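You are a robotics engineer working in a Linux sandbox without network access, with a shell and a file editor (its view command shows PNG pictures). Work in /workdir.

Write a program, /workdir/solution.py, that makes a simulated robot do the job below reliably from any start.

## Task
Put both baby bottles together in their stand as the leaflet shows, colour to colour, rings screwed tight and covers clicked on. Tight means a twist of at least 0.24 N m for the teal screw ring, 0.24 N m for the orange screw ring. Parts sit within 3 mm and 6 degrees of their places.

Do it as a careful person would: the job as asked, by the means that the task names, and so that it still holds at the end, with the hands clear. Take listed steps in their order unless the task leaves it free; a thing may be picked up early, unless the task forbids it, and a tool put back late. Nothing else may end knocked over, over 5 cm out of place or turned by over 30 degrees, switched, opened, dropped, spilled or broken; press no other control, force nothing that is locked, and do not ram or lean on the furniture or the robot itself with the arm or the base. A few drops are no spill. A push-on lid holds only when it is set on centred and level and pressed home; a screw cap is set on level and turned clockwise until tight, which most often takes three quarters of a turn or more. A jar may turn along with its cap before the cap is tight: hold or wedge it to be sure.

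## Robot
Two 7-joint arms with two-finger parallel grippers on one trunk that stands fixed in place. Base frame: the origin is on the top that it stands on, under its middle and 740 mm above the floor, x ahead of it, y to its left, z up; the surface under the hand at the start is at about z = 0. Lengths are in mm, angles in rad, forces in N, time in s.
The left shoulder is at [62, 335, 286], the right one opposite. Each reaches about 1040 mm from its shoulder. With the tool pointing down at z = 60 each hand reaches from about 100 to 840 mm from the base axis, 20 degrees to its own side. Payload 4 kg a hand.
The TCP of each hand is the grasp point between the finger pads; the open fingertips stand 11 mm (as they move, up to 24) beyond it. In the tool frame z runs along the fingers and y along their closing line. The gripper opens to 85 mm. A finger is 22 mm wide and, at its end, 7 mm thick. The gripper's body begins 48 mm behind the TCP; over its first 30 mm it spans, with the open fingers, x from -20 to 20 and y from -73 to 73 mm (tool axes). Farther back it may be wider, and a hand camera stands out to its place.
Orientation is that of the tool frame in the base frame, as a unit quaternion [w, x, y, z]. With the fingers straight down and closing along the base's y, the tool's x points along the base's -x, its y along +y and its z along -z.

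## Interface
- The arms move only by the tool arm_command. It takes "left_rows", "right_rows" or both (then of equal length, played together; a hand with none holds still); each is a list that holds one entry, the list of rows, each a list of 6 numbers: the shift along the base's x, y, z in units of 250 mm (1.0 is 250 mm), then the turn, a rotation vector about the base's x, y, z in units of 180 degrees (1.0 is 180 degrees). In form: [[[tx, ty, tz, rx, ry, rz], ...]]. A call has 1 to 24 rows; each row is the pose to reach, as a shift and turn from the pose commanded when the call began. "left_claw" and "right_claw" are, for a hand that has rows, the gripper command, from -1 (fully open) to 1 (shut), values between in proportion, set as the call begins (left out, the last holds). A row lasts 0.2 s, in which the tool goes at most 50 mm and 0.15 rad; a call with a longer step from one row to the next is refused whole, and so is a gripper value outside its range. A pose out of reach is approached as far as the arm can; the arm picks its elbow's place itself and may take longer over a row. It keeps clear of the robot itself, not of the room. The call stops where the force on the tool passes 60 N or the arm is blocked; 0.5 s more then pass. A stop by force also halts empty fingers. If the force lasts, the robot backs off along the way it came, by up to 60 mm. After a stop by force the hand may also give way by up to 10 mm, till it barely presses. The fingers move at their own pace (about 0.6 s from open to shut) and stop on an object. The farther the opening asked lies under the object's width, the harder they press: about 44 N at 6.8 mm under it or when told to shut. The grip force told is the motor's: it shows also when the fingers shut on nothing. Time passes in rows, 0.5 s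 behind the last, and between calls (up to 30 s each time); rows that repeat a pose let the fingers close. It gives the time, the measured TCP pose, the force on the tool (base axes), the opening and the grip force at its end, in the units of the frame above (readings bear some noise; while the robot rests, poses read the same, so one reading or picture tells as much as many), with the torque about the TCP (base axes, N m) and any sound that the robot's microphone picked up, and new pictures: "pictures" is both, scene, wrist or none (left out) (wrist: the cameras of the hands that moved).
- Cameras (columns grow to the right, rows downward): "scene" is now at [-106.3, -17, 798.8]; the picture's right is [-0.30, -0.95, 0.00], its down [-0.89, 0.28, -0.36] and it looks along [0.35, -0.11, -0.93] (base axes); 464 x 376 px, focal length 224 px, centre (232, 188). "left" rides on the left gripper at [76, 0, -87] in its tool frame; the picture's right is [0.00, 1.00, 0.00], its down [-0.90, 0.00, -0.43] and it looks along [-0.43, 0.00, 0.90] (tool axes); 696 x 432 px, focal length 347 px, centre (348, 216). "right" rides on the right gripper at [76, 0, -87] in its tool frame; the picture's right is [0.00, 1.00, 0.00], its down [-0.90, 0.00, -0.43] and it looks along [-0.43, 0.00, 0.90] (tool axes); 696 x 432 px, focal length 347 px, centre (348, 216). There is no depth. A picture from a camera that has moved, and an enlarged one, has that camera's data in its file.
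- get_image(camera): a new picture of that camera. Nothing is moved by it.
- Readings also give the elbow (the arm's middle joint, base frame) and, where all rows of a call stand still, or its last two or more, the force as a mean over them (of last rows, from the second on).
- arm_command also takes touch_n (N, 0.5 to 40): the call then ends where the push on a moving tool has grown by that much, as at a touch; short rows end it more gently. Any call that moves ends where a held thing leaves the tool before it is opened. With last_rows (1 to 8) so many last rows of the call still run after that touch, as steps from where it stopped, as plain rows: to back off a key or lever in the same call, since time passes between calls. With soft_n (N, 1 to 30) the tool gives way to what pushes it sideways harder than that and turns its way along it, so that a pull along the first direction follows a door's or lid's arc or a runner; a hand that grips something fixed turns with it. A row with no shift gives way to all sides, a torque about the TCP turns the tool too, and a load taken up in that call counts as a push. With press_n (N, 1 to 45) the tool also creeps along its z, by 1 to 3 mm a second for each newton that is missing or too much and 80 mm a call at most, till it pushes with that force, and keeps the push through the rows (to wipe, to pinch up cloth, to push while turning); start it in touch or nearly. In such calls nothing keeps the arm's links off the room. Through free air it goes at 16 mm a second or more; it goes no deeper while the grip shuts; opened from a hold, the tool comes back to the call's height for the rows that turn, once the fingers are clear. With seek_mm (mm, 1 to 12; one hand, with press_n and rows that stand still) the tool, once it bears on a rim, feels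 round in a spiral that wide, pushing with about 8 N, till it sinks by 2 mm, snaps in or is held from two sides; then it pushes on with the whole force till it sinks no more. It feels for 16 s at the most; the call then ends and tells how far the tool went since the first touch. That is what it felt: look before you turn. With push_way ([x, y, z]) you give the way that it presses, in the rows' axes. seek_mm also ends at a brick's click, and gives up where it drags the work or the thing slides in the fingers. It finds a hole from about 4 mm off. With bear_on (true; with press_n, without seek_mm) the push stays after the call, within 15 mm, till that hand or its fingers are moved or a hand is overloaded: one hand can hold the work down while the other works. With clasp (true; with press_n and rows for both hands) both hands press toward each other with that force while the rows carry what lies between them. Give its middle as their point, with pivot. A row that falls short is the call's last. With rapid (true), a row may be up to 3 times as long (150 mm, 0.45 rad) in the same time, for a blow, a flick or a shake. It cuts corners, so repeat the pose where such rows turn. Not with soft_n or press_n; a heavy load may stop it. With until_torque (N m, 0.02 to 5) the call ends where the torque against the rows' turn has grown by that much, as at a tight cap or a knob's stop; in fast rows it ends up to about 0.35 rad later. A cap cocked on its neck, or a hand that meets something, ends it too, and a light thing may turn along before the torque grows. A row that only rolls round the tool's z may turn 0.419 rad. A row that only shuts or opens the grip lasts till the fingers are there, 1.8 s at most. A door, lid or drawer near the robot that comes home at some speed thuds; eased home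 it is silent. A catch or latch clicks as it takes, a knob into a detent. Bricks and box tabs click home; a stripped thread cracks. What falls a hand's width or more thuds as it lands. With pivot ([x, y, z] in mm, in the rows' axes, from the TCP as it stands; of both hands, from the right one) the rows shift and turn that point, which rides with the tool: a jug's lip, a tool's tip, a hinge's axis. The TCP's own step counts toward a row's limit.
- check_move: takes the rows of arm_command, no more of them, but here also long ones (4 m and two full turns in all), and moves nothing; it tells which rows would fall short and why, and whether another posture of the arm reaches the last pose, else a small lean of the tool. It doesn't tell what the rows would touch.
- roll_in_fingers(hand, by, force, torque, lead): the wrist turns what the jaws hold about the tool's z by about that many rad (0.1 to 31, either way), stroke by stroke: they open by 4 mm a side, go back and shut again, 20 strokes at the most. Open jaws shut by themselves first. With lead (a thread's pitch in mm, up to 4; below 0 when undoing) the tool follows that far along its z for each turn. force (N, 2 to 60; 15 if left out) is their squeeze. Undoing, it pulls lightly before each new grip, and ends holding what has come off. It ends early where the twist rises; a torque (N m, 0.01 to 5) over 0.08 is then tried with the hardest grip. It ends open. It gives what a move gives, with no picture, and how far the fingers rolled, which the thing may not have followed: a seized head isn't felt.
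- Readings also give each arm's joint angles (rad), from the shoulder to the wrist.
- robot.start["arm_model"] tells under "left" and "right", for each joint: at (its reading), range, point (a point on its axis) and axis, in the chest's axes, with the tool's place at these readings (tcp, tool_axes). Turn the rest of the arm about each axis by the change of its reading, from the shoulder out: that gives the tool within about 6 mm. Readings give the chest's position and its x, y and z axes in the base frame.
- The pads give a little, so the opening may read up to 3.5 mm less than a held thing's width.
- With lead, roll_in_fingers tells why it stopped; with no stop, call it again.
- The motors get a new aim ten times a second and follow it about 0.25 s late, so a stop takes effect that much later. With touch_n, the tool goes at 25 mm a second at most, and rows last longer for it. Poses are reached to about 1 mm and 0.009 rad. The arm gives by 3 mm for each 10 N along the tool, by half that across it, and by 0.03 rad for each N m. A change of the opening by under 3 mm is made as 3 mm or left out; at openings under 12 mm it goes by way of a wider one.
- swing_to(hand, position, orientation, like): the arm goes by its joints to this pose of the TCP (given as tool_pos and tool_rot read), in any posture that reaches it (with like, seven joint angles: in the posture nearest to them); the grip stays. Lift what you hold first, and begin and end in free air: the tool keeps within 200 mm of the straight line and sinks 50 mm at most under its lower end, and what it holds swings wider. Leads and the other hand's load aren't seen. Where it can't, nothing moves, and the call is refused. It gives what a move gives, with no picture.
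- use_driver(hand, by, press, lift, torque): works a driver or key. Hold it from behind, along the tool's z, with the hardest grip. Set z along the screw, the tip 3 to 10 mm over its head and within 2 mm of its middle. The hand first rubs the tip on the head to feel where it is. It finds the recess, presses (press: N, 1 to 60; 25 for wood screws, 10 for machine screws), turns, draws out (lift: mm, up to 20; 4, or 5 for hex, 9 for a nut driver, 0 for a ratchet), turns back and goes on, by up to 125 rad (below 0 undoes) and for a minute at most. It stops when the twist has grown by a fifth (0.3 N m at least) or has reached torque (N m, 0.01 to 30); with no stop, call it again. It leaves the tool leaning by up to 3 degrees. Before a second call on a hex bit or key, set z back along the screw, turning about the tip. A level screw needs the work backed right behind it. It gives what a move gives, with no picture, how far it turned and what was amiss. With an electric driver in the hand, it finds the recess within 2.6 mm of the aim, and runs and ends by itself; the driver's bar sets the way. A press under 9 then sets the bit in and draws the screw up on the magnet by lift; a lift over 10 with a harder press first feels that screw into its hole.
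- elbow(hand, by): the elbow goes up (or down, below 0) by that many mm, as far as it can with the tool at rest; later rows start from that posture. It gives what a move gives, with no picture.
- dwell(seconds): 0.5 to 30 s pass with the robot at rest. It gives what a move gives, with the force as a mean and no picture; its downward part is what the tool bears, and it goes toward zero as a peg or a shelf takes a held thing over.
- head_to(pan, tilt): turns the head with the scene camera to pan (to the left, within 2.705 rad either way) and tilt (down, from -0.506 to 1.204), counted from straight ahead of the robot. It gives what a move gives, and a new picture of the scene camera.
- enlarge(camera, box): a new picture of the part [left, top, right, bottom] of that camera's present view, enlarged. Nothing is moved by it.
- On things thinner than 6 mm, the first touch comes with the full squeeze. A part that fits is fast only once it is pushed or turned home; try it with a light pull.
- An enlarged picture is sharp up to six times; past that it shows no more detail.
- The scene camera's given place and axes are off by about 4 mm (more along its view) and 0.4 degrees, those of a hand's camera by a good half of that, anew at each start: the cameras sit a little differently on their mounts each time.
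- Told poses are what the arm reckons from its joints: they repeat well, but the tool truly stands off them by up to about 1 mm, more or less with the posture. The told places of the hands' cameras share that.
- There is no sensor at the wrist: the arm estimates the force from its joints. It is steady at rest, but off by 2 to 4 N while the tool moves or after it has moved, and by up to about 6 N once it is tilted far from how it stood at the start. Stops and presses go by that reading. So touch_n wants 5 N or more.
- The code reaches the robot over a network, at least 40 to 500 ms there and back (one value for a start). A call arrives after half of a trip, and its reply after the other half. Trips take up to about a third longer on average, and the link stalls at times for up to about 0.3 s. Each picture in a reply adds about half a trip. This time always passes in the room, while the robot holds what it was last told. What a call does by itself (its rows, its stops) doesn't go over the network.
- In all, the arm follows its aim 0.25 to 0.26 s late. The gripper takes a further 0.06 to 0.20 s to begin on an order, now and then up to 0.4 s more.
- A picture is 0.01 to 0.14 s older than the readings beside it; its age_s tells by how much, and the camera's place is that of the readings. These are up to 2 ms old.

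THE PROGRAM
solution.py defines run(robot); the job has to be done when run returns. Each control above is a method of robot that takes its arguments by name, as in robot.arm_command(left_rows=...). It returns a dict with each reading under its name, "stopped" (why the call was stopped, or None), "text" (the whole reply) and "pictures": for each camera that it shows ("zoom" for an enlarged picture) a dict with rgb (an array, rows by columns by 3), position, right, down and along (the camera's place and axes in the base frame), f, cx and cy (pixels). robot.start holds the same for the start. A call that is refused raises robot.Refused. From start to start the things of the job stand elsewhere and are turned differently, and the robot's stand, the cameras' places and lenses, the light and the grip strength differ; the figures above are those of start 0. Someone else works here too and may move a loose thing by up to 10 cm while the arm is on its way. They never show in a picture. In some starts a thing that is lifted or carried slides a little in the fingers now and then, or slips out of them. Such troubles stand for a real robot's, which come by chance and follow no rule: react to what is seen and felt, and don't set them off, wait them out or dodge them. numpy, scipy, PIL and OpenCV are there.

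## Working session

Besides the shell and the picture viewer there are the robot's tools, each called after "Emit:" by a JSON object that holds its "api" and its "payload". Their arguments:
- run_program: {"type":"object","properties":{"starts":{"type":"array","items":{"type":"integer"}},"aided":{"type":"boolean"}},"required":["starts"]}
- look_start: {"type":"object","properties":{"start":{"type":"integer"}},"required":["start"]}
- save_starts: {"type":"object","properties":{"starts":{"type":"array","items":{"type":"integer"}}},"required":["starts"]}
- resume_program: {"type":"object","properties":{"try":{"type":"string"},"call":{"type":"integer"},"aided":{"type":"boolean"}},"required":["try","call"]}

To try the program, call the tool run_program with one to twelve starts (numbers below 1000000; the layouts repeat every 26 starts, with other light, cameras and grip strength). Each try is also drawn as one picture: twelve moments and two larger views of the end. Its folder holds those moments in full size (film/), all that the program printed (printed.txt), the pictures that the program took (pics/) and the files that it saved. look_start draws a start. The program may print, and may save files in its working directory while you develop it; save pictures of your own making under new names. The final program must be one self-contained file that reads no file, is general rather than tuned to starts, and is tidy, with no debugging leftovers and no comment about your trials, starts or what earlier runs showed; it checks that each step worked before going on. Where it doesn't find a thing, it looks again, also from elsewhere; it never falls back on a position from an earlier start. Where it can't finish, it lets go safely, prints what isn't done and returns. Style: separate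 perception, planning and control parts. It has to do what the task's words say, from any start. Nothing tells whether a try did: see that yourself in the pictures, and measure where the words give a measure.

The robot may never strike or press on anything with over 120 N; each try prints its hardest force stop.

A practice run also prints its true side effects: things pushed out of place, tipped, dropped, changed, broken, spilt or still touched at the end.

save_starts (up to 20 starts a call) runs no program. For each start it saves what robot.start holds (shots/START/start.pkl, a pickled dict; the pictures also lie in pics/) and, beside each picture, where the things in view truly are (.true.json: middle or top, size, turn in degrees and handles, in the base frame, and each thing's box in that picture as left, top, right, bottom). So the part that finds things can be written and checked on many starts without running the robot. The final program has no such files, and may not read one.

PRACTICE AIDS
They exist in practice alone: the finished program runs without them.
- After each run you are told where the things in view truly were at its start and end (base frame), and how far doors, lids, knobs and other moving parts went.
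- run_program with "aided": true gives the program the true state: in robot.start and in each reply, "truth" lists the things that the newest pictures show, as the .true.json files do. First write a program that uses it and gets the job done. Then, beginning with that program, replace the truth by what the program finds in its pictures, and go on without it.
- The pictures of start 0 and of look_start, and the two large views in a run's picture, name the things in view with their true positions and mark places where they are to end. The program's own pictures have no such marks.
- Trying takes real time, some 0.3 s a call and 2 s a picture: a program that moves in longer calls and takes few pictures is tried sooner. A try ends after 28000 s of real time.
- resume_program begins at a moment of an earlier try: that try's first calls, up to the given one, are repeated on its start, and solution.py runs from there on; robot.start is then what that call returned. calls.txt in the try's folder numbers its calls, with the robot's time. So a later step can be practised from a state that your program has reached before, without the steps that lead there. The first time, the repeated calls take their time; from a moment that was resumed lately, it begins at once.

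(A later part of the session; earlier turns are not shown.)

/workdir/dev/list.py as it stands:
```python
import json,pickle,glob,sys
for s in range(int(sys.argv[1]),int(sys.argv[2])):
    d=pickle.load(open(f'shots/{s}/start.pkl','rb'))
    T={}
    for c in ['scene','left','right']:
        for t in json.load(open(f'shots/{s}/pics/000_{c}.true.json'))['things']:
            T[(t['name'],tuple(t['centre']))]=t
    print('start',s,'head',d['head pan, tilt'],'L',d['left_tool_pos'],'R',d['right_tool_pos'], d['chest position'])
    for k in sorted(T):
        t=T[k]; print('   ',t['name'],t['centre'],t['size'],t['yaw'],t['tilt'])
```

```bash
cd /workdir; python3 dev/list.py 13 28; cat > dev/mont.py <<'E'
import sys, cv2, numpy as np
def mont(files, cols, out, scale=1):
    ims=[cv2.imread(f) for f in files]
    ims=[cv2.resize(i,None,fx=scale,fy=scale,interpolation=cv2.INTER_CUBIC if scale>=1 else cv2.INTER_AREA) for i in ims]
    h=max(i.shape[0] for i in ims); w=max(i.shape[1] for i in ims)
    rows=(len(ims)+cols-1)//cols
    M=np.zeros((rows*h,cols*w,3),np.uint8)
    for k,i in enumerate(ims):
        r,c=divmod(k,cols); M[r*h:r*h+i.shape[0],c*w:c*w+i.shape[1]]=i
        lab=files[k].split('/')[-1][:-4] if 'shots' not in files[k] else files[k].split('/')[1]
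        cv2.putText(M,lab,(c*w+3,r*h+14),0,0.5,(0,255,255),1)
    cv2.imwrite(out,M)
if __name__=='__main__':
    mont(sys.argv[4:],int(sys.argv[2]),sys.argv[1],float(sys.argv[3]))
E
python3 dev/mont.py view/m0.png 4 1 $(for i in $(seq 0 11); do echo shots/$i/pics/000_scene.png; done)
python3 dev/mont.py view/m1.png 4 1 $(for i in $(seq 12 27); do echo shots/$i/pics/000_scene.png; done)
```

```text
start 13 head [-0.082, 1.094] L [451.7, 302.0, 278.7] R [455.3, -68.7, 295.0] [-0.0, -0.1, 285.8]
    bottle leaflet [584.0, -290.0, 133.0] [420.0, 193.0, 265.0] -173.0 0
    bottle stand [689.0, 188.0, 17.0] [180.0, 84.0, 34.0] 172.0 0
    bottle teat [262.0, 114.0, 18.0] [38.0, 38.0, 36.0] 22.0 0
    bottle teat [703.0, 3.0, 18.0] [38.0, 38.0, 36.0] -168.0 0
    orange bottle cover [124.0, 103.0, 24.0] [54.0, 54.0, 47.0] -69.0 0
    orange screw ring [370.0, 239.0, 10.0] [53.0, 53.0, 20.0] -123.0 0
    orange star bottle [415.0, 41.0, 53.0] [54.0, 54.0, 106.0] 115.0 0
    teal bottle cover [622.0, -53.0, 24.0] [54.0, 54.0, 47.0] 133.0 0
    teal screw ring [789.0, -24.0, 10.0] [53.0, 53.0, 20.0] -72.0 0
    teal star bottle [528.0, 58.0, 53.0] [54.0, 54.0, 106.0] -34.0 0
    tube holder [240.0, 25.0, 33.0] [60.0, 60.0, 66.0] 90.0 0
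    vent tube [272.0, -133.0, 12.0] [38.0, 38.0, 106.0] -172.0 80
    vent tube [602.0, 41.0, 12.0] [38.0, 38.0, 106.0] -180.0 80
start 14 head [-0.328, 1.07] L [435.4, 147.2, 263.4] R [484.4, -247.2, 332.2] [0.1, -0.2, 285.9]
    bottle leaflet [584.0, 292.0, 133.0] [420.0, 193.0, 265.0] -3.0 0
    bottle stand [591.0, -121.0, 17.0] [180.0, 84.0, 34.0] -96.0 0
    bottle teat [340.0, -151.0, 18.0] [38.0, 38.0, 36.0] -61.0 0
    bottle teat [684.0, -110.0, 18.0] [38.0, 38.0, 36.0] -23.0 0
    orange bottle cover [744.0, 66.0, 24.0] [54.0, 54.0, 47.0] 81.0 0
    orange screw ring [819.0, -185.0, 10.0] [53.0, 53.0, 20.0] 54.0 0
    orange star bottle [655.0, 130.0, 53.0] [54.0, 54.0, 106.0] -106.0 0
    teal bottle cover [469.0, -228.0, 24.0] [54.0, 54.0, 47.0] 26.0 0
    teal screw ring [369.0, -44.0, 10.0] [53.0, 53.0, 20.0] 90.0 0
    teal star bottle [459.0, 72.0, 53.0] [54.0, 54.0, 106.0] -12.0 0
    tube holder [240.0, -25.0, 33.0] [60.0, 60.0, 66.0] -90.0 0
    vent tube [306.0, 108.0, 12.0] [38.0, 38.0, 106.0] 23.0 80
    vent tube [635.0, -281.0, 12.0] [38.0, 38.0, 106.0] 21.0 80
start 15 head [-0.283, 1.129] L [468.6, 275.2, 257.6] R [430.2, -164.6, 320.7] [-0.0, 0.1, 285.8]
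    bottle leaflet [623.0, -60.0, 133.0] [420.0, 193.0, 265.0] -83.0 0
    bottle stand [196.0, 142.0, 17.0] [180.0, 84.0, 34.0] 50.0 0
    bottle teat [302.0, -263.0, 18.0] [38.0, 38.0, 36.0] -17.0 0
    bottle teat [356.0, 211.0, 18.0] [38.0, 38.0, 36.0] 93.0 0
    orange bottle cover [426.0, -283.0, 24.0] [54.0, 54.0, 47.0] -136.0 0
    orange screw ring [409.0, -477.0, 10.0] [53.0, 53.0, 20.0] 122.0 0
    orange star bottle [262.0, -50.0, 53.0] [54.0, 54.0, 106.0] -156.0 0
    teal bottle cover [429.0, 125.0, 24.0] [54.0, 54.0, 47.0] -134.0 0
    teal screw ring [260.0, -144.0, 10.0] [53.0, 53.0, 20.0] 36.0 0
    teal star bottle [430.0, -158.0, 53.0] [54.0, 54.0, 106.0] -109.0 0
    tube holder [325.0, -410.0, 33.0] [60.0, 60.0, 66.0] -180.0 0
    tube holder [325.0, 310.0, 33.0] [60.0, 60.0, 66.0] -180.0 0
    vent tube [120.0, -196.0, 12.0] [38.0, 38.0, 106.0] 38.0 80
    vent tube [412.0, 245.0, 12.0] [38.0, 38.0, 106.0] 180.0 80
start 16 head [-0.34, 0.96] L [434.3, 152.8, 254.4] R [471.1, -271.0, 281.0] [-0.1, -0.2, 285.8]
    bottle leaflet [471.0, 257.0, 133.0] [420.0, 193.0, 265.0] 14.0 0
    bottle stand [589.0, -136.0, 17.0] [180.0, 84.0, 34.0] -97.0 0
    bottle teat [379.0, 67.0, 18.0] [38.0, 38.0, 36.0] -43.0 0
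    bottle teat [550.0, 14.0, 18.0] [38.0, 38.0, 36.0] 164.0 0
    orange bottle cover [711.0, -67.0, 24.0] [54.0, 54.0, 47.0] -62.0 0
    orange screw ring [761.0, 27.0, 10.0] [53.0, 53.0, 20.0] 33.0 0
    orange star bottle [417.0, -44.0, 53.0] [54.0, 54.0, 106.0] -166.0 0
    teal bottle cover [321.0, -28.0, 24.0] [54.0, 54.0, 47.0] -88.0 0
    teal screw ring [405.0, -178.0, 10.0] [53.0, 53.0, 20.0] 109.0 0
    teal star bottle [295.0, 63.0, 53.0] [54.0, 54.0, 106.0] -16.0 0
    tube holder [240.0, -25.0, 33.0] [60.0, 60.0, 66.0] -90.0 0
    vent tube [183.0, -115.0, 12.0] [38.0, 38.0, 106.0] -156.0 80
    vent tube [857.0, -85.0, 12.0] [38.0, 38.0, 106.0] -101.0 80
start 17 head [-0.14, 1.023] L [426.9, 170.6, 274.9] R [483.9, -248.2, 309.3] [0.0, 0.0, 285.6]
    bottle leaflet [521.0, 251.0, 133.0] [420.0, 193.0, 265.0] -7.0 0
    bottle stand [579.0, -212.0, 17.0] [180.0, 84.0, 34.0] -94.0 0
    bottle teat [99.0, -171.0, 18.0] [38.0, 38.0, 36.0] -35.0 0
    bottle teat [467.0, 9.0, 18.0] [38.0, 38.0, 36.0] 83.0 0
    orange bottle cover [688.0, 54.0, 24.0] [54.0, 54.0, 47.0] -140.0 0
    orange screw ring [709.0, -46.0, 10.0] [53.0, 53.0, 20.0] -4.0 0
    orange star bottle [552.0, -55.0, 53.0] [54.0, 54.0, 106.0] -46.0 0
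    teal bottle cover [574.0, 47.0, 24.0] [54.0, 54.0, 47.0] 124.0 0
    teal screw ring [469.0, -178.0, 10.0] [53.0, 53.0, 20.0] -31.0 0
    teal star bottle [318.0, -60.0, 53.0] [54.0, 54.0, 106.0] -172.0 0
    tube holder [190.0, -25.0, 33.0] [60.0, 60.0, 66.0] -90.0 0
    vent tube [354.0, 63.0, 12.0] [38.0, 38.0, 106.0] -68.0 80
    vent tube [767.0, -247.0, 12.0] [38.0, 38.0, 106.0] -104.0 80
start 18 head [-0.033, 0.96] L [431.7, 159.1, 321.3] R [403.0, -222.4, 279.5] [0.2, -0.2, 285.8]
    bottle leaflet [573.0, 278.0, 133.0] [420.0, 193.0, 265.0] 1.0 0
    bottle stand [523.0, -114.0, 17.0] [180.0, 84.0, 34.0] -178.0 0
    bottle teat [302.0, -13.0, 18.0] [38.0, 38.0, 36.0] 24.0 0
    bottle teat [691.0, -161.0, 18.0] [38.0, 38.0, 36.0] -110.0 0
    orange bottle cover [812.0, 66.0, 24.0] [54.0, 54.0, 47.0] 57.0 0
    orange screw ring [776.0, -66.0, 10.0] [53.0, 53.0, 20.0] 50.0 0
    orange star bottle [373.0, -125.0, 53.0] [54.0, 54.0, 106.0] -108.0 0
    teal bottle cover [550.0, 11.0, 24.0] [54.0, 54.0, 47.0] -163.0 0
    teal screw ring [256.0, -108.0, 10.0] [53.0, 53.0, 20.0] -27.0 0
    teal star bottle [375.0, -255.0, 53.0] [54.0, 54.0, 106.0] -169.0 0
    tube holder [190.0, -25.0, 33.0] [60.0, 60.0, 66.0] -90.0 0
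    vent tube [461.0, 70.0, 12.0] [38.0, 38.0, 106.0] 6.0 80
    vent tube [646.0, -260.0, 12.0] [38.0, 38.0, 106.0] 51.0 80
start 19 head [-0.098, 1.073] L [408.4, 211.1, 315.7] R [429.2, -166.3, 332.6] [-0.0, 0.1, 285.9]
    bottle leaflet [499.0, -254.0, 133.0] [420.0, 193.0, 265.0] 172.0 0
    bottle stand [545.0, 148.0, 17.0] [180.0, 84.0, 34.0] 91.0 0
    bottle teat [345.0, -58.0, 18.0] [38.0, 38.0, 36.0] 38.0 0
    bottle teat [641.0, 104.0, 18.0] [38.0, 38.0, 36.0] 125.0 0
    orange bottle cover [99.0, 4.0, 24.0] [54.0, 54.0, 47.0] -14.0 0
    orange screw ring [249.0, -69.0, 10.0] [53.0, 53.0, 20.0] 29.0 0
    orange star bottle [517.0, -67.0, 53.0] [54.0, 54.0, 106.0] -48.0 0
    teal bottle cover [777.0, 193.0, 24.0] [54.0, 54.0, 47.0] 114.0 0
    teal screw ring [846.0, 79.0, 10.0] [53.0, 53.0, 20.0] 61.0 0
    teal star bottle [626.0, -55.0, 53.0] [54.0, 54.0, 106.0] 150.0 0
    tube holder [240.0, 25.0, 33.0] [60.0, 60.0, 66.0] 90.0 0
    vent tube [303.0, 200.0, 12.0] [38.0, 38.0, 106.0] 50.0 80
    vent tube [753.0, -1.0, 12.0] [38.0, 38.0, 106.0] -94.0 80
start 20 head [-0.01, 1.0] L [472.7, 267.1, 305.7] R [433.6, -153.6, 283.9] [0.1, -0.0, 285.9]
    bottle leaflet [454.0, -277.0, 133.0] [420.0, 193.0, 265.0] 173.0 0
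    bottle stand [412.0, 206.0, 17.0] [180.0, 84.0, 34.0] 115.0 0
    bottle teat [169.0, -160.0, 18.0] [38.0, 38.0, 36.0] -3.0 0
    bottle teat [451.0, -49.0, 18.0] [38.0, 38.0, 36.0] -130.0 0
    orange bottle cover [110.0, 173.0, 24.0] [54.0, 54.0, 47.0] 60.0 0
    orange screw ring [367.0, 38.0, 10.0] [53.0, 53.0, 20.0] -72.0 0
    orange star bottle [592.0, 186.0, 53.0] [54.0, 54.0, 106.0] 43.0 0
    teal bottle cover [974.0, -34.0, 24.0] [54.0, 54.0, 47.0] 131.0 0
    teal screw ring [707.0, 77.0, 10.0] [53.0, 53.0, 20.0] -168.0 0
    teal star bottle [467.0, 32.0, 53.0] [54.0, 54.0, 106.0] -110.0 0
    tube holder [140.0, 25.0, 33.0] [60.0, 60.0, 66.0] 90.0 0
    vent tube [246.0, -72.0, 12.0] [38.0, 38.0, 106.0] 105.0 80
    vent tube [648.0, -67.0, 12.0] [38.0, 38.0, 106.0] 119.0 80
start 21 head [0.262, 1.114] L [410.2, 534.4, 287.1] R [375.2, 28.1, 266.9] [0.1, -0.2, 285.9]
    bottle leaflet [558.0, -16.0, 133.0] [420.0, 193.0, 265.0] -129.0 0
    bottle stand [335.0, 138.0, 17.0] [180.0, 84.0, 34.0] 152.0 0
    bottle teat [205.0, 341.0, 18.0] [38.0, 38.0, 36.0] -146.0 0
    bottle teat [385.0, 280.0, 18.0] [38.0, 38.0, 36.0] 86.0 0
    orange bottle cover [123.0, 194.0, 24.0] [54.0, 54.0, 47.0] -35.0 0
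    orange screw ring [264.0, 296.0, 10.0] [53.0, 53.0, 20.0] -168.0 0
    orange star bottle [61.0, -201.0, 53.0] [54.0, 54.0, 106.0] 63.0 0
    teal bottle cover [468.0, 590.0, 24.0] [54.0, 54.0, 47.0] 163.0 0
    teal screw ring [452.0, 453.0, 10.0] [53.0, 53.0, 20.0] -41.0 0
    teal star bottle [470.0, 191.0, 53.0] [54.0, 54.0, 106.0] 50.0 0
    tube holder [81.0, -95.0, 33.0] [60.0, 60.0, 66.0] 135.0 0
    tube holder [590.0, 414.0, 33.0] [60.0, 60.0, 66.0] 135.0 0
    vent tube [236.0, -97.0, 12.0] [38.0, 38.0, 106.0] 136.0 80
    vent tube [584.0, 526.0, 12.0] [38.0, 38.0, 106.0] 63.0 80
start 22 head [0.122, 1.028] L [443.9, 120.4, 306.8] R [403.0, -221.3, 284.0] [-0.1, 0.1, 285.8]
    bottle leaflet [454.0, 269.0, 133.0] [420.0, 193.0, 265.0] -1.0 0
    bottle stand [567.0, 38.0, 17.0] [180.0, 84.0, 34.0] 27.0 0
    bottle teat [372.0, -66.0, 18.0] [38.0, 38.0, 36.0] 69.0 0
    bottle teat [951.0, -36.0, 18.0] [38.0, 38.0, 36.0] -73.0 0
    orange bottle cover [606.0, -86.0, 24.0] [54.0, 54.0, 47.0] -90.0 0
    orange screw ring [757.0, -72.0, 10.0] [53.0, 53.0, 20.0] -42.0 0
    orange star bottle [529.0, -216.0, 53.0] [54.0, 54.0, 106.0] -118.0 0
    teal bottle cover [260.0, -17.0, 24.0] [54.0, 54.0, 47.0] -14.0 0
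    teal screw ring [379.0, 60.0, 10.0] [53.0, 53.0, 20.0] -144.0 0
    teal star bottle [122.0, -111.0, 53.0] [54.0, 54.0, 106.0] -132.0 0
    tube holder [140.0, -25.0, 33.0] [60.0, 60.0, 66.0] -90.0 0
    vent tube [208.0, -151.0, 12.0] [38.0, 38.0, 106.0] 4.0 80
    vent tube [679.0, -182.0, 12.0] [38.0, 38.0, 106.0] 113.0 80
start 23 head [-0.278, 1.119] L [376.1, 11.7, 246.0] R [499.7, -459.0, 303.9] [-0.0, 0.1, 285.6]
    bottle leaflet [639.0, -200.0, 133.0] [420.0, 193.0, 265.0] -90.0 0
    bottle stand [269.0, -101.0, 17.0] [180.0, 84.0, 34.0] -71.0 0
    bottle teat [160.0, -157.0, 18.0] [38.0, 38.0, 36.0] 80.0 0
    bottle teat [219.0, -249.0, 18.0] [38.0, 38.0, 36.0] 122.0 0
    orange bottle cover [424.0, -315.0, 24.0] [54.0, 54.0, 47.0] 17.0 0
    orange screw ring [468.0, -203.0, 10.0] [53.0, 53.0, 20.0] 40.0 0
    orange star bottle [161.0, -335.0, 53.0] [54.0, 54.0, 106.0] 53.0 0
    teal bottle cover [404.0, 261.0, 24.0] [54.0, 54.0, 47.0] -71.0 0
    teal screw ring [94.0, -113.0, 10.0] [53.0, 53.0, 20.0] -5.0 0
    teal star bottle [414.0, -105.0, 53.0] [54.0, 54.0, 106.0] -156.0 0
    tube holder [325.0, -510.0, 33.0] [60.0, 60.0, 66.0] 180.0 0
    tube holder [325.0, 210.0, 33.0] [60.0, 60.0, 66.0] 180.0 0
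    vent tube [432.0, 16.0, 12.0] [38.0, 38.0, 106.0] 169.0 80
start 24 head [0.452, 0.93] L [449.8, 365.3, 292.1] R [372.2, -54.3, 304.8] [0.1, -0.0, 285.9]
    bottle leaflet [584.0, -251.0, 133.0] [420.0, 193.0, 265.0] 177.0 0
    bottle stand [481.0, 165.0, 17.0] [180.0, 84.0, 34.0] 128.0 0
    bottle teat [193.0, 207.0, 18.0] [38.0, 38.0, 36.0] 180.0 0
    bottle teat [662.0, 149.0, 18.0] [38.0, 38.0, 36.0] -151.0 0
    orange bottle cover [249.0, 26.0, 24.0] [54.0, 54.0, 47.0] 180.0 0
    orange screw ring [321.0, 213.0, 10.0] [53.0, 53.0, 20.0] 179.0 0
    orange star bottle [439.0, -1.0, 53.0] [54.0, 54.0, 106.0] 3.0 0
    teal bottle cover [782.0, 259.0, 24.0] [54.0, 54.0, 47.0] 72.0 0
    teal screw ring [589.0, -39.0, 10.0] [53.0, 53.0, 20.0] -5.0 0
    teal star bottle [340.0, 62.0, 53.0] [54.0, 54.0, 106.0] 14.0 0
    tube holder [140.0, 25.0, 33.0] [60.0, 60.0, 66.0] 90.0 0
    vent tube [132.0, 122.0, 12.0] [38.0, 38.0, 106.0] -91.0 80
    vent tube [710.0, 35.0, 12.0] [38.0, 38.0, 106.0] -69.0 80
start 25 head [-0.019, 1.164] L [449.9, 94.3, 297.2] R [478.4, -258.3, 342.1] [0.1, -0.3, 285.6]
    bottle leaflet [596.0, 104.0, 133.0] [420.0, 193.0, 265.0] -92.0 0
    bottle stand [243.0, -33.0, 17.0] [180.0, 84.0, 34.0] 90.0 0
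    bottle teat [276.0, 101.0, 18.0] [38.0, 38.0, 36.0] -64.0 0
    bottle teat [439.0, -237.0, 18.0] [38.0, 38.0, 36.0] -91.0 0
    orange bottle cover [384.0, -33.0, 24.0] [54.0, 54.0, 47.0] -170.0 0
    orange screw ring [167.0, -174.0, 10.0] [53.0, 53.0, 20.0] 3.0 0
    orange star bottle [165.0, -393.0, 53.0] [54.0, 54.0, 106.0] 151.0 0
    teal bottle cover [419.0, 301.0, 24.0] [54.0, 54.0, 47.0] 39.0 0
    teal screw ring [330.0, 213.0, 10.0] [53.0, 53.0, 20.0] -109.0 0
    teal star bottle [487.0, 464.0, 53.0] [54.0, 54.0, 106.0] -162.0 0
    tube holder [325.0, -310.0, 33.0] [60.0, 60.0, 66.0] 180.0 0
    tube holder [325.0, 410.0, 33.0] [60.0, 60.0, 66.0] 180.0 0
    vent tube [205.0, 255.0, 12.0] [38.0, 38.0, 106.0] 27.0 80
    vent tube [333.0, -184.0, 12.0] [38.0, 38.0, 106.0] -32.0 80
start 26 head [-0.349, 1.201] L [452.7, 82.2, 313.6] R [421.4, -343.1, 273.6] [-0.0, 0.2, 286.0]
    bottle leaflet [539.0, -225.0, 133.0] [420.0, 193.0, 265.0] -93.0 0
    bottle stand [215.0, -200.0, 17.0] [180.0, 84.0, 34.0] -90.0 0
    bottle teat [138.0, 22.0, 18.0] [38.0, 38.0, 36.0] 102.0 0
    bottle teat [179.0, -70.0, 18.0] [38.0, 38.0, 36.0] 166.0 0
    orange bottle cover [80.0, -182.0, 24.0] [54.0, 54.0, 47.0] 133.0 0
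    orange screw ring [275.0, -365.0, 10.0] [53.0, 53.0, 20.0] -11.0 0
    orange star bottle [362.0, -223.0, 53.0] [54.0, 54.0, 106.0] 35.0 0
    teal bottle cover [409.0, 153.0, 24.0] [54.0, 54.0, 47.0] 97.0 0
    teal screw ring [211.0, 26.0, 10.0] [53.0, 53.0, 20.0] -94.0 0
    teal star bottle [375.0, -69.0, 53.0] [54.0, 54.0, 106.0] -165.0 0
    tube holder [275.0, 160.0, 33.0] [60.0, 60.0, 66.0] 180.0 0
    vent tube [166.0, 222.0, 12.0] [38.0, 38.0, 106.0] -155.0 80
    vent tube [241.0, -585.0, 12.0] [38.0, 38.0, 106.0] -38.0 80
start 27 head [-0.335, 0.997] L [426.0, 173.1, 269.0] R [407.5, -212.6, 341.4] [0.1, 0.2, 285.7]
    bottle leaflet [533.0, 291.0, 133.0] [420.0, 193.0, 265.0] 0.0 0
    bottle stand [537.0, -3.0, 17.0] [180.0, 84.0, 34.0] 51.0 0
    bottle teat [347.0, -46.0, 18.0] [38.0, 38.0, 36.0] 168.0 0
    bottle teat [675.0, 95.0, 18.0] [38.0, 38.0, 36.0] 153.0 0
    orange bottle cover [657.0, -254.0, 24.0] [54.0, 54.0, 47.0] 56.0 0
    orange screw ring [771.0, -58.0, 10.0] [53.0, 53.0, 20.0] -177.0 0
    orange star bottle [824.0, -226.0, 53.0] [54.0, 54.0, 106.0] -143.0 0
    teal bottle cover [355.0, 115.0, 24.0] [54.0, 54.0, 47.0] 84.0 0
    teal screw ring [361.0, -146.0, 10.0] [53.0, 53.0, 20.0] 141.0 0
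    teal star bottle [532.0, -211.0, 53.0] [54.0, 54.0, 106.0] -102.0 0
    tube holder [240.0, -25.0, 33.0] [60.0, 60.0, 66.0] -90.0 0
    vent tube [237.0, 113.0, 12.0] [38.0, 38.0, 106.0] 14.0 80
    vent tube [670.0, -67.0, 12.0] [38.0, 38.0, 106.0] 178.0 80
```

View /workdir/view/m0.png

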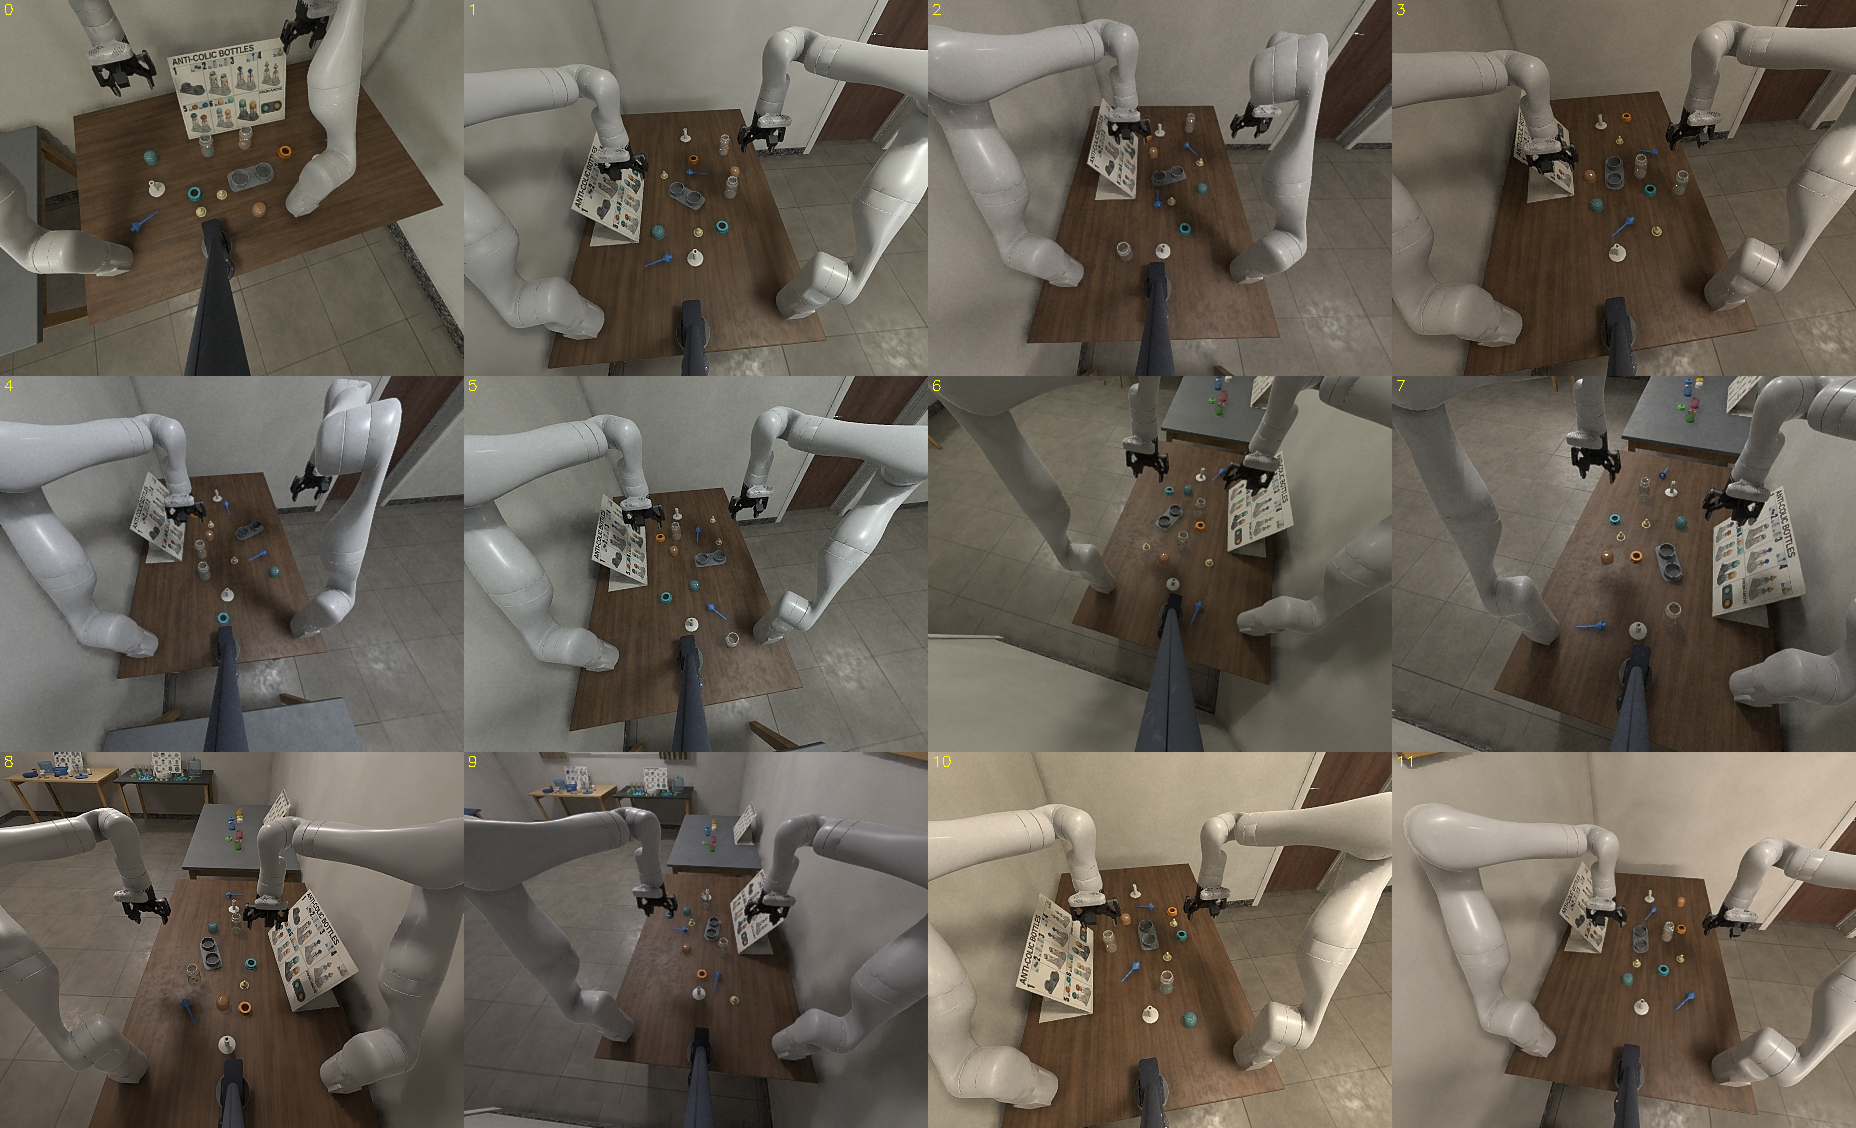

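View /workdir/view/m1.png

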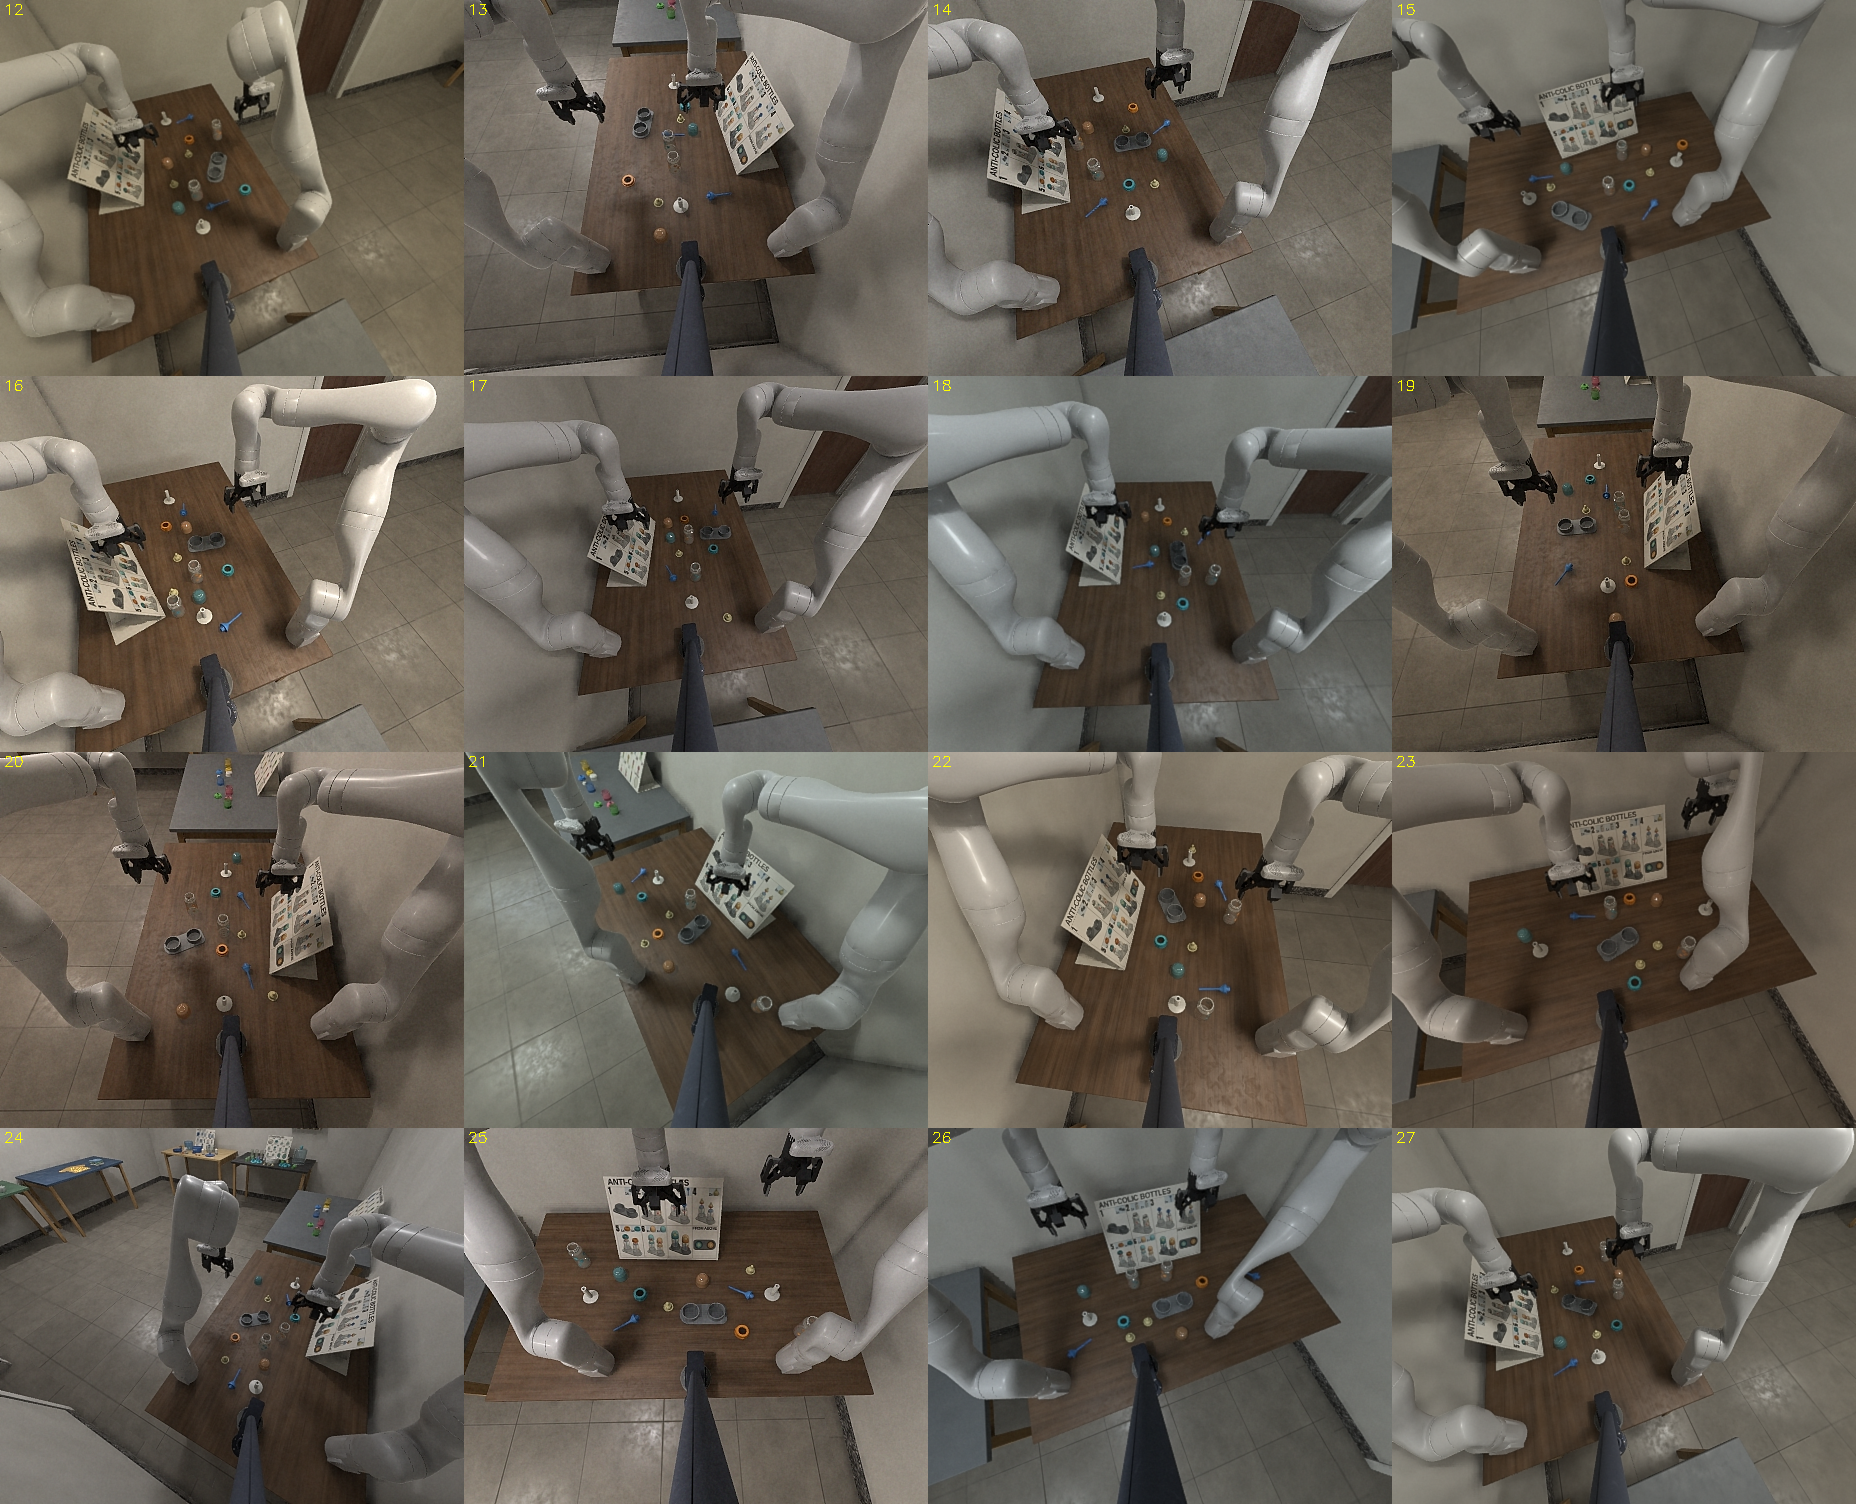

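```bash
cd /workdir; cat > dev/lib0.py <<'E'
import numpy as np, math, pickle
from scipy.spatial.transform import Rotation as Rot
def q2R(q): return Rot.from_quat([q[1],q[2],q[3],q[0]]).as_matrix()
def R2q(R):
    x,y,z,w=Rot.from_matrix(R).as_quat(); return [float(w),float(x),float(y),float(z)]
def Rz(a): return Rot.from_rotvec([0,0,a]).as_matrix()
def Ry(a): return Rot.from_rotvec([0,a,0]).as_matrix()
def Rx(a): return Rot.from_rotvec([a,0,0]).as_matrix()
DOWN=np.diag([-1.,1,-1])
class B:
    def __init__(s,robot):
        s.r=robot; s.last=robot.start
        s.cmd={h:(np.array(robot.start[h+'_tool_pos']),q2R(robot.start[h+'_tool_rot'])) for h in('left','right')}
    def meas(s,h): return np.array(s.last[h+'_tool_pos']),q2R(s.last[h+'_tool_rot'])
    def go(s,h,p=None,R=None,step=45,rstep=0.14,hold=1,claw=None,**kw):
        p0,R0=s.cmd[h]
        p=p0 if p is None else np.array(p,float); R=R0 if R is None else R
        rv=Rot.from_matrix(R@R0.T).as_rotvec(); d=p-p0
        n=max(1,int(math.ceil(max(np.linalg.norm(d)/step,np.linalg.norm(rv)/rstep))))
        if n+hold>24:
            s.go(h,p0+d/2,Rot.from_rotvec(rv/2).as_matrix()@R0,step,rstep,0,claw); return s.go(h,p,R,step,rstep,hold,claw,**kw)
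        rows=[list(map(float,np.r_[d*min(1,k/n)/250,rv*min(1,k/n)/math.pi])) for k in range(1,n+hold+1)]
        a={h+'_rows':[rows]}
        if claw is not None: a[h+'_claw']=claw
        s.last=s.r.arm_command(**a,**kw)
        s.cmd[h]=(p,R)
        if s.last['stopped']: print('STOPPED',s.last['stopped']); s.cmd[h]=s.meas(h)
        return s.last
E
cat dev/lib0.py > solution.py; cat >> solution.py <<'E'
def run(robot):
    b=B(robot)
    print(robot.start.keys())
    r=robot.enlarge(camera='scene',box=[160,30,295,145]); print(r['text']); print({k:v for k,v in r['pictures']['zoom'].items() if k!='rgb'}, r['pictures']['zoom']['rgb'].shape)
    r=b.go('right',[480,-520,380],pictures='none'); print(r['text']); print(r.keys())
    # look at the leaflet with the left hand
    r=b.go('left',[330,-100,330],Ry(-0.5)@DOWN,pictures='wrist'); print(r['text'])
    r=b.go('left',[330,-225,300],Ry(-0.6)@DOWN,pictures='both'); print(r['text'])
    for box in ([140,0,350,216],[330,0,560,216],[140,200,350,432],[330,200,560,432]):
        robot.enlarge(camera='left',box=box)
    for p in ([275,160,110],[166,222,60],[211,26,60],[138,22,70],[215,-152,90],[375,-69,150],[409,153,90]):
        b.go('left',[b.cmd['left'][0][0],b.cmd['left'][0][1],200],DOWN)
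        b.go('left',[p[0],p[1],200],DOWN)
        r=b.go('left',p,DOWN,pictures='wrist')
    b.go('left',[409,153,250],DOWN)
E
```

```text
(no output)
```

Emit:
{"api": "run_program", "payload": {"starts": [0], "aided": true}}

```text
start 0: the program ran to its end; ended at 42 s after 30 calls; force stops 0; side effects: none; picture: runs/004_start0/film.png
truly, at the start (base frame, mm): bottle stand middle [215.0, -200.0, 17.0], turned -90.0 degrees; teal star bottle middle [375.0, -69.0, 53.0], turned -165.0 degrees; vent tube middle [166.0, 222.0, 12.0], turned -155.0 degrees; bottle teat middle [138.0, 22.0, 18.0], turned 102.0 degrees; orange star bottle middle [362.0, -223.0, 53.0], turned 35.0 degrees; bottle teat middle [179.0, -70.0, 18.0], turned 166.0 degrees; teal screw ring middle [211.0, 26.0, 10.0], turned -94.0 degrees; teal bottle cover middle [409.0, 153.0, 24.0], turned 97.0 degrees; orange screw ring middle [275.0, -365.0, 10.0], turned -11.0 degrees; orange bottle cover middle [80.0, -182.0, 24.0], turned 133.0 degrees; bottle leaflet middle [539.0, -225.0, 133.0], turned -93.0 degrees; tube holder middle [275.0, 160.0, 33.0], turned 180.0 degrees
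truly, at the end (base frame, mm): bottle stand middle [215.0, -200.0, 17.0], turned -90.0 degrees; teal star bottle middle [375.0, -69.0, 53.0], turned -165.0 degrees; vent tube middle [166.0, 222.0, 12.0], turned -155.0 degrees; bottle teat middle [138.0, 22.0, 18.0], turned 102.0 degrees; orange star bottle middle [362.0, -223.0, 53.0], turned 35.0 degrees; bottle teat middle [179.0, -70.0, 18.0], turned 166.0 degrees; teal screw ring middle [211.0, 26.0, 10.0], turned -94.0 degrees; teal bottle cover middle [409.0, 153.0, 24.0], turned 97.0 degrees; orange screw ring middle [275.0, -365.0, 10.0], turned -11.0 degrees; orange bottle cover middle [80.0, -182.0, 24.0], turned 133.0 degrees; tube holder middle [275.0, 160.0, 33.0], turned 180.0 degrees; bottle leaflet middle [539.0, -225.0, 133.0], turned -93.0 degrees

right_tool_pos: [479.3, -519.9, 380.2]
right_tool_rot: [0.001, 0.0, 1.0, 0.0]
right_ft_force: [0.2, 0.8, 0.3]
right_torque: [-0.07, 0.09, -0.04]
right_width: 85.1
right_grip_force: 0.1
right_joint angles: [0.129, 0.436, 0.942, 1.211, -0.353, 1.656, -2.407]
right_elbow: [242.1, -314.1, 665.1]
right joints allow a turn about the tool's z of: [1.047, -5.934]
chest position: [0.0, 0.1, 285.8]
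chest axes: [[1.0, -0.0001, 0.0], [0.0001, 1.0, 0.0], [0.0, 0.0, 1.0]]
head pan, tilt: [-0.307, 1.201]
dict_keys(['stopped', 'text', 'clock', 'left_tool_pos', 'left_tool_rot', 'left_ft_force', 'left_torque', 'left_width', 'left_grip_force', 'left_joint angles', 'left_elbow', 'right_tool_pos', 'right_tool_rot', 'right_ft_force', 'right_torque', 'right_width', 'right_grip_force', 'right_joint angles', 'right_elbow', "right joints allow a turn about the tool's z of", 'chest position', 'chest axes', 'head pan, tilt', 'truth', 'pictures'])
clock: 4.0
left_tool_pos: [330.0, -100.1, 329.7]
left_tool_rot: [0.245, 0.002, 0.969, 0.0]
left_ft_force: [2.2, 0.1, -1.3]
left_torque: [-0.09, 0.22, 0.17]
left_width: 85.1
left_grip_force: 0.0
left_joint angles: [1.002, 0.382, -0.424, 1.468, 0.672, 1.292, 1.574]
left_elbow: [147.9, 202.8, 677.1]
right_tool_pos: [479.4, -519.8, 379.9]
right_tool_rot: [0.0, 0.0, 1.0, 0.0]
right_ft_force: [0.2, 0.7, 0.4]
right_torque: [-0.05, 0.08, -0.04]
right_width: 85.1
right_grip_force: 0.0
right_joint angles: [0.129, 0.438, 0.942, 1.211, -0.351, 1.656, -2.407]
right_elbow: [242.1, -314.1, 665.1]
left joints allow a turn about the tool's z of: [1.571, -4.887]
chest position: [0.0, 0.1, 285.8]
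chest axes: [[1.0, 0.0, 0.0], [0.0, 1.0, 0.0], [0.0, 0.0, 1.0]]
head pan, tilt: [-0.307, 1.201]
clock: 5.5
left_tool_pos: [329.9, -224.9, 299.7]
left_tool_rot: [0.297, 0.001, 0.955, 0.002]
left_ft_force: [0.4, 0.1, 0.4]
left_torque: [-0.06, 0.14, 0.1]
left_width: 85.1
left_grip_force: 0.1
left_joint angles: [1.223, 0.686, -0.363, 1.114, 0.841, 1.408, 1.48]
left_elbow: [155.9, 83.0, 612.9]
right_tool_pos: [479.4, -519.9, 380.0]
right_tool_rot: [0.001, 0.0, 1.0, 0.0]
right_ft_force: [0.4, 0.7, -0.3]
right_torque: [0.01, 0.14, -0.08]
right_width: 85.1
right_grip_force: 0.0
right_joint angles: [0.129, 0.438, 0.942, 1.211, -0.351, 1.656, -2.407]
right_elbow: [242.1, -314.1, 665.1]
left joints allow a turn about the tool's z of: [1.571, -5.061]
chest position: [0.0, 0.1, 285.8]
chest axes: [[1.0, 0.0, 0.0], [0.0, 1.0, 0.0], [0.0, 0.0, 1.0]]
head pan, tilt: [-0.307, 1.201]
```

```bash
cd /workdir; ls runs/004_start0 runs/004_start0/*/; head -30 runs/004_start0/printed.txt | cut -c1-400; head -12 runs/004_start0/calls.txt | cut -c1-300
```

```text
runs/004_start0:
calls.txt
film
film.png
pics
printed.txt
solution.py

runs/004_start0/film/:
00_0s.png
01_5s.png
02_5s.png
03_11s.png
04_16s.png
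05_22s.png
06_22s.png
07_28s.png
08_34s.png
09_40s.png
10_40s.png
11_42s.png

runs/004_start0/pics/:
000_left.json
000_left.png
000_right.json
000_right.png
000_scene.json
000_scene.png
001_zoom.json
001_zoom.png
003_left.json
003_left.png
004_left.json
004_left.png
004_scene.json
004_scene.png
005_zoom.json
005_zoom.png
006_zoom.json
006_zoom.png
007_zoom.json
007_zoom.png
008_zoom.json
008_zoom.png
012_left.json
012_left.png
015_left.json
015_left.png
019_left.json
019_left.png
023_left.json
023_left.png
027_left.json
027_left.png
031_left.json
031_left.png
034_left.json
034_left.png
dict_keys(['stopped', 'text', 'clock', 'left_tool_pos', 'left_tool_rot', 'left_ft_force', 'left_torque', 'left_width', 'left_grip_force', 'left_joint angles', 'left_elbow', 'right_tool_pos', 'right_tool_rot', 'right_ft_force', 'right_torque', 'right_width', 'right_grip_force', 'right_joint angles', 'right_elbow', 'chest position', 'chest axes', 'head pan, tilt', 'truth', 'pictures', 'arm_model'])
3.27 times; it has an f, cx and cy of its own
{'position': array([-106.3,  -17. ,  798.8]), 'right': array([-0.3029, -0.953 ,  0.    ]), 'down': array([-0.8883,  0.2823, -0.3624]), 'along': array([ 0.3453, -0.1098, -0.932 ]), 'f': 733.0, 'cx': 246.7, 'cy': 516.6, 'age_s': 0.118} (376, 464, 3)
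clock: 1.8
left_tool_pos: [450.1, 93.1, 314.5]
left_tool_rot: [0.0, 0.0, 1.0, 0.0]
left_ft_force: [0.0, 0.1, -0.1]
left_torque: [-0.04, 0.02, -0.01]
left_width: 85.1
left_grip_force: 0.1
left_joint angles: [0.288, 0.387, -0.386, 1.382, 0.145, 1.4, 2.471]
left_elbow: [211.9, 291.1, 675.9]
right_tool_pos: [479.3, -519.9, 380.2]
right_tool_rot: [0.001, 0.0, 1.0, 0.0]
right_ft_force: [0.2, 0.8, 0.3]
right_torque: [-0.07, 0.09, -0.04]
right_width: 85.1
right_grip_force: 0.1
right_joint angles: [0.129, 0.436, 0.942, 1.211, -0.353, 1.656, -2.407]
right_elbow: [242.1, -314.1, 665.1]
right joints allow a turn about the tool's z of: [1.047, -5.934]
chest position: [0.0, 0.1, 285.8]
chest axes: [[1.0, -0.0001, 0.0], [0.0001, 1.0, 0.0], [0.0, 0.0, 1.0]]
head pan, tilt: [-0.307, 1.201]
dict_keys(['stopped', 'text', 'clock', 'left_tool_pos', 'left_tool_rot', 'left_ft_force', 'left_torque', 'left_width', 'left_grip_force', 'left_joint angles', 'left_elbow', 'right_tool_pos', 'right_tool_rot', 'right_ft_force', 'right_torque', 'right_width', 'right_grip_force', 'right_joint angles', 'right_elbow', "right joints allow a turn about the tool's z of", 'chest position', 'chest axes', 'h
clock: 4.0
left_tool_pos: [330.0, -100.1, 329.7]
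left_tool_rot: [0.245, 0.002, 0.969, 0.0]
left_ft_force: [2.2, 0.1, -1.3]
left_torque: [-0.09, 0.22, 0.17]
1 0.1 s enlarge
2 1.8 s arm_command
3 4.0 s arm_command
4 5.5 s arm_command
5 5.7 s enlarge
6 5.9 s enlarge
7 6.1 s enlarge
8 6.3 s enlarge
9 8.2 s arm_command
10 10.8 s arm_command
11 12.1 s arm_command
12 13.4 s arm_command
```

```bash
cd /workdir; P=runs/004_start0/pics; python3 - <<'E'
import cv2,numpy as np
P='runs/004_start0/pics/'
f=lambda n: cv2.rotate(cv2.imread(P+n+'.png'),cv2.ROTATE_180)
cv2.imwrite('view/a.png',np.vstack([np.hstack([f('008_zoom'),f('007_zoom')]),np.hstack([f('006_zoom'),f('005_zoom')])]))
E
python3 dev/mont.py view/b.png 2 1 $P/004_left.png $P/012_left.png $P/015_left.png $P/019_left.png $P/023_left.png $P/027_left.png $P/031_left.png $P/034_left.png
```

```text
(no output)
```

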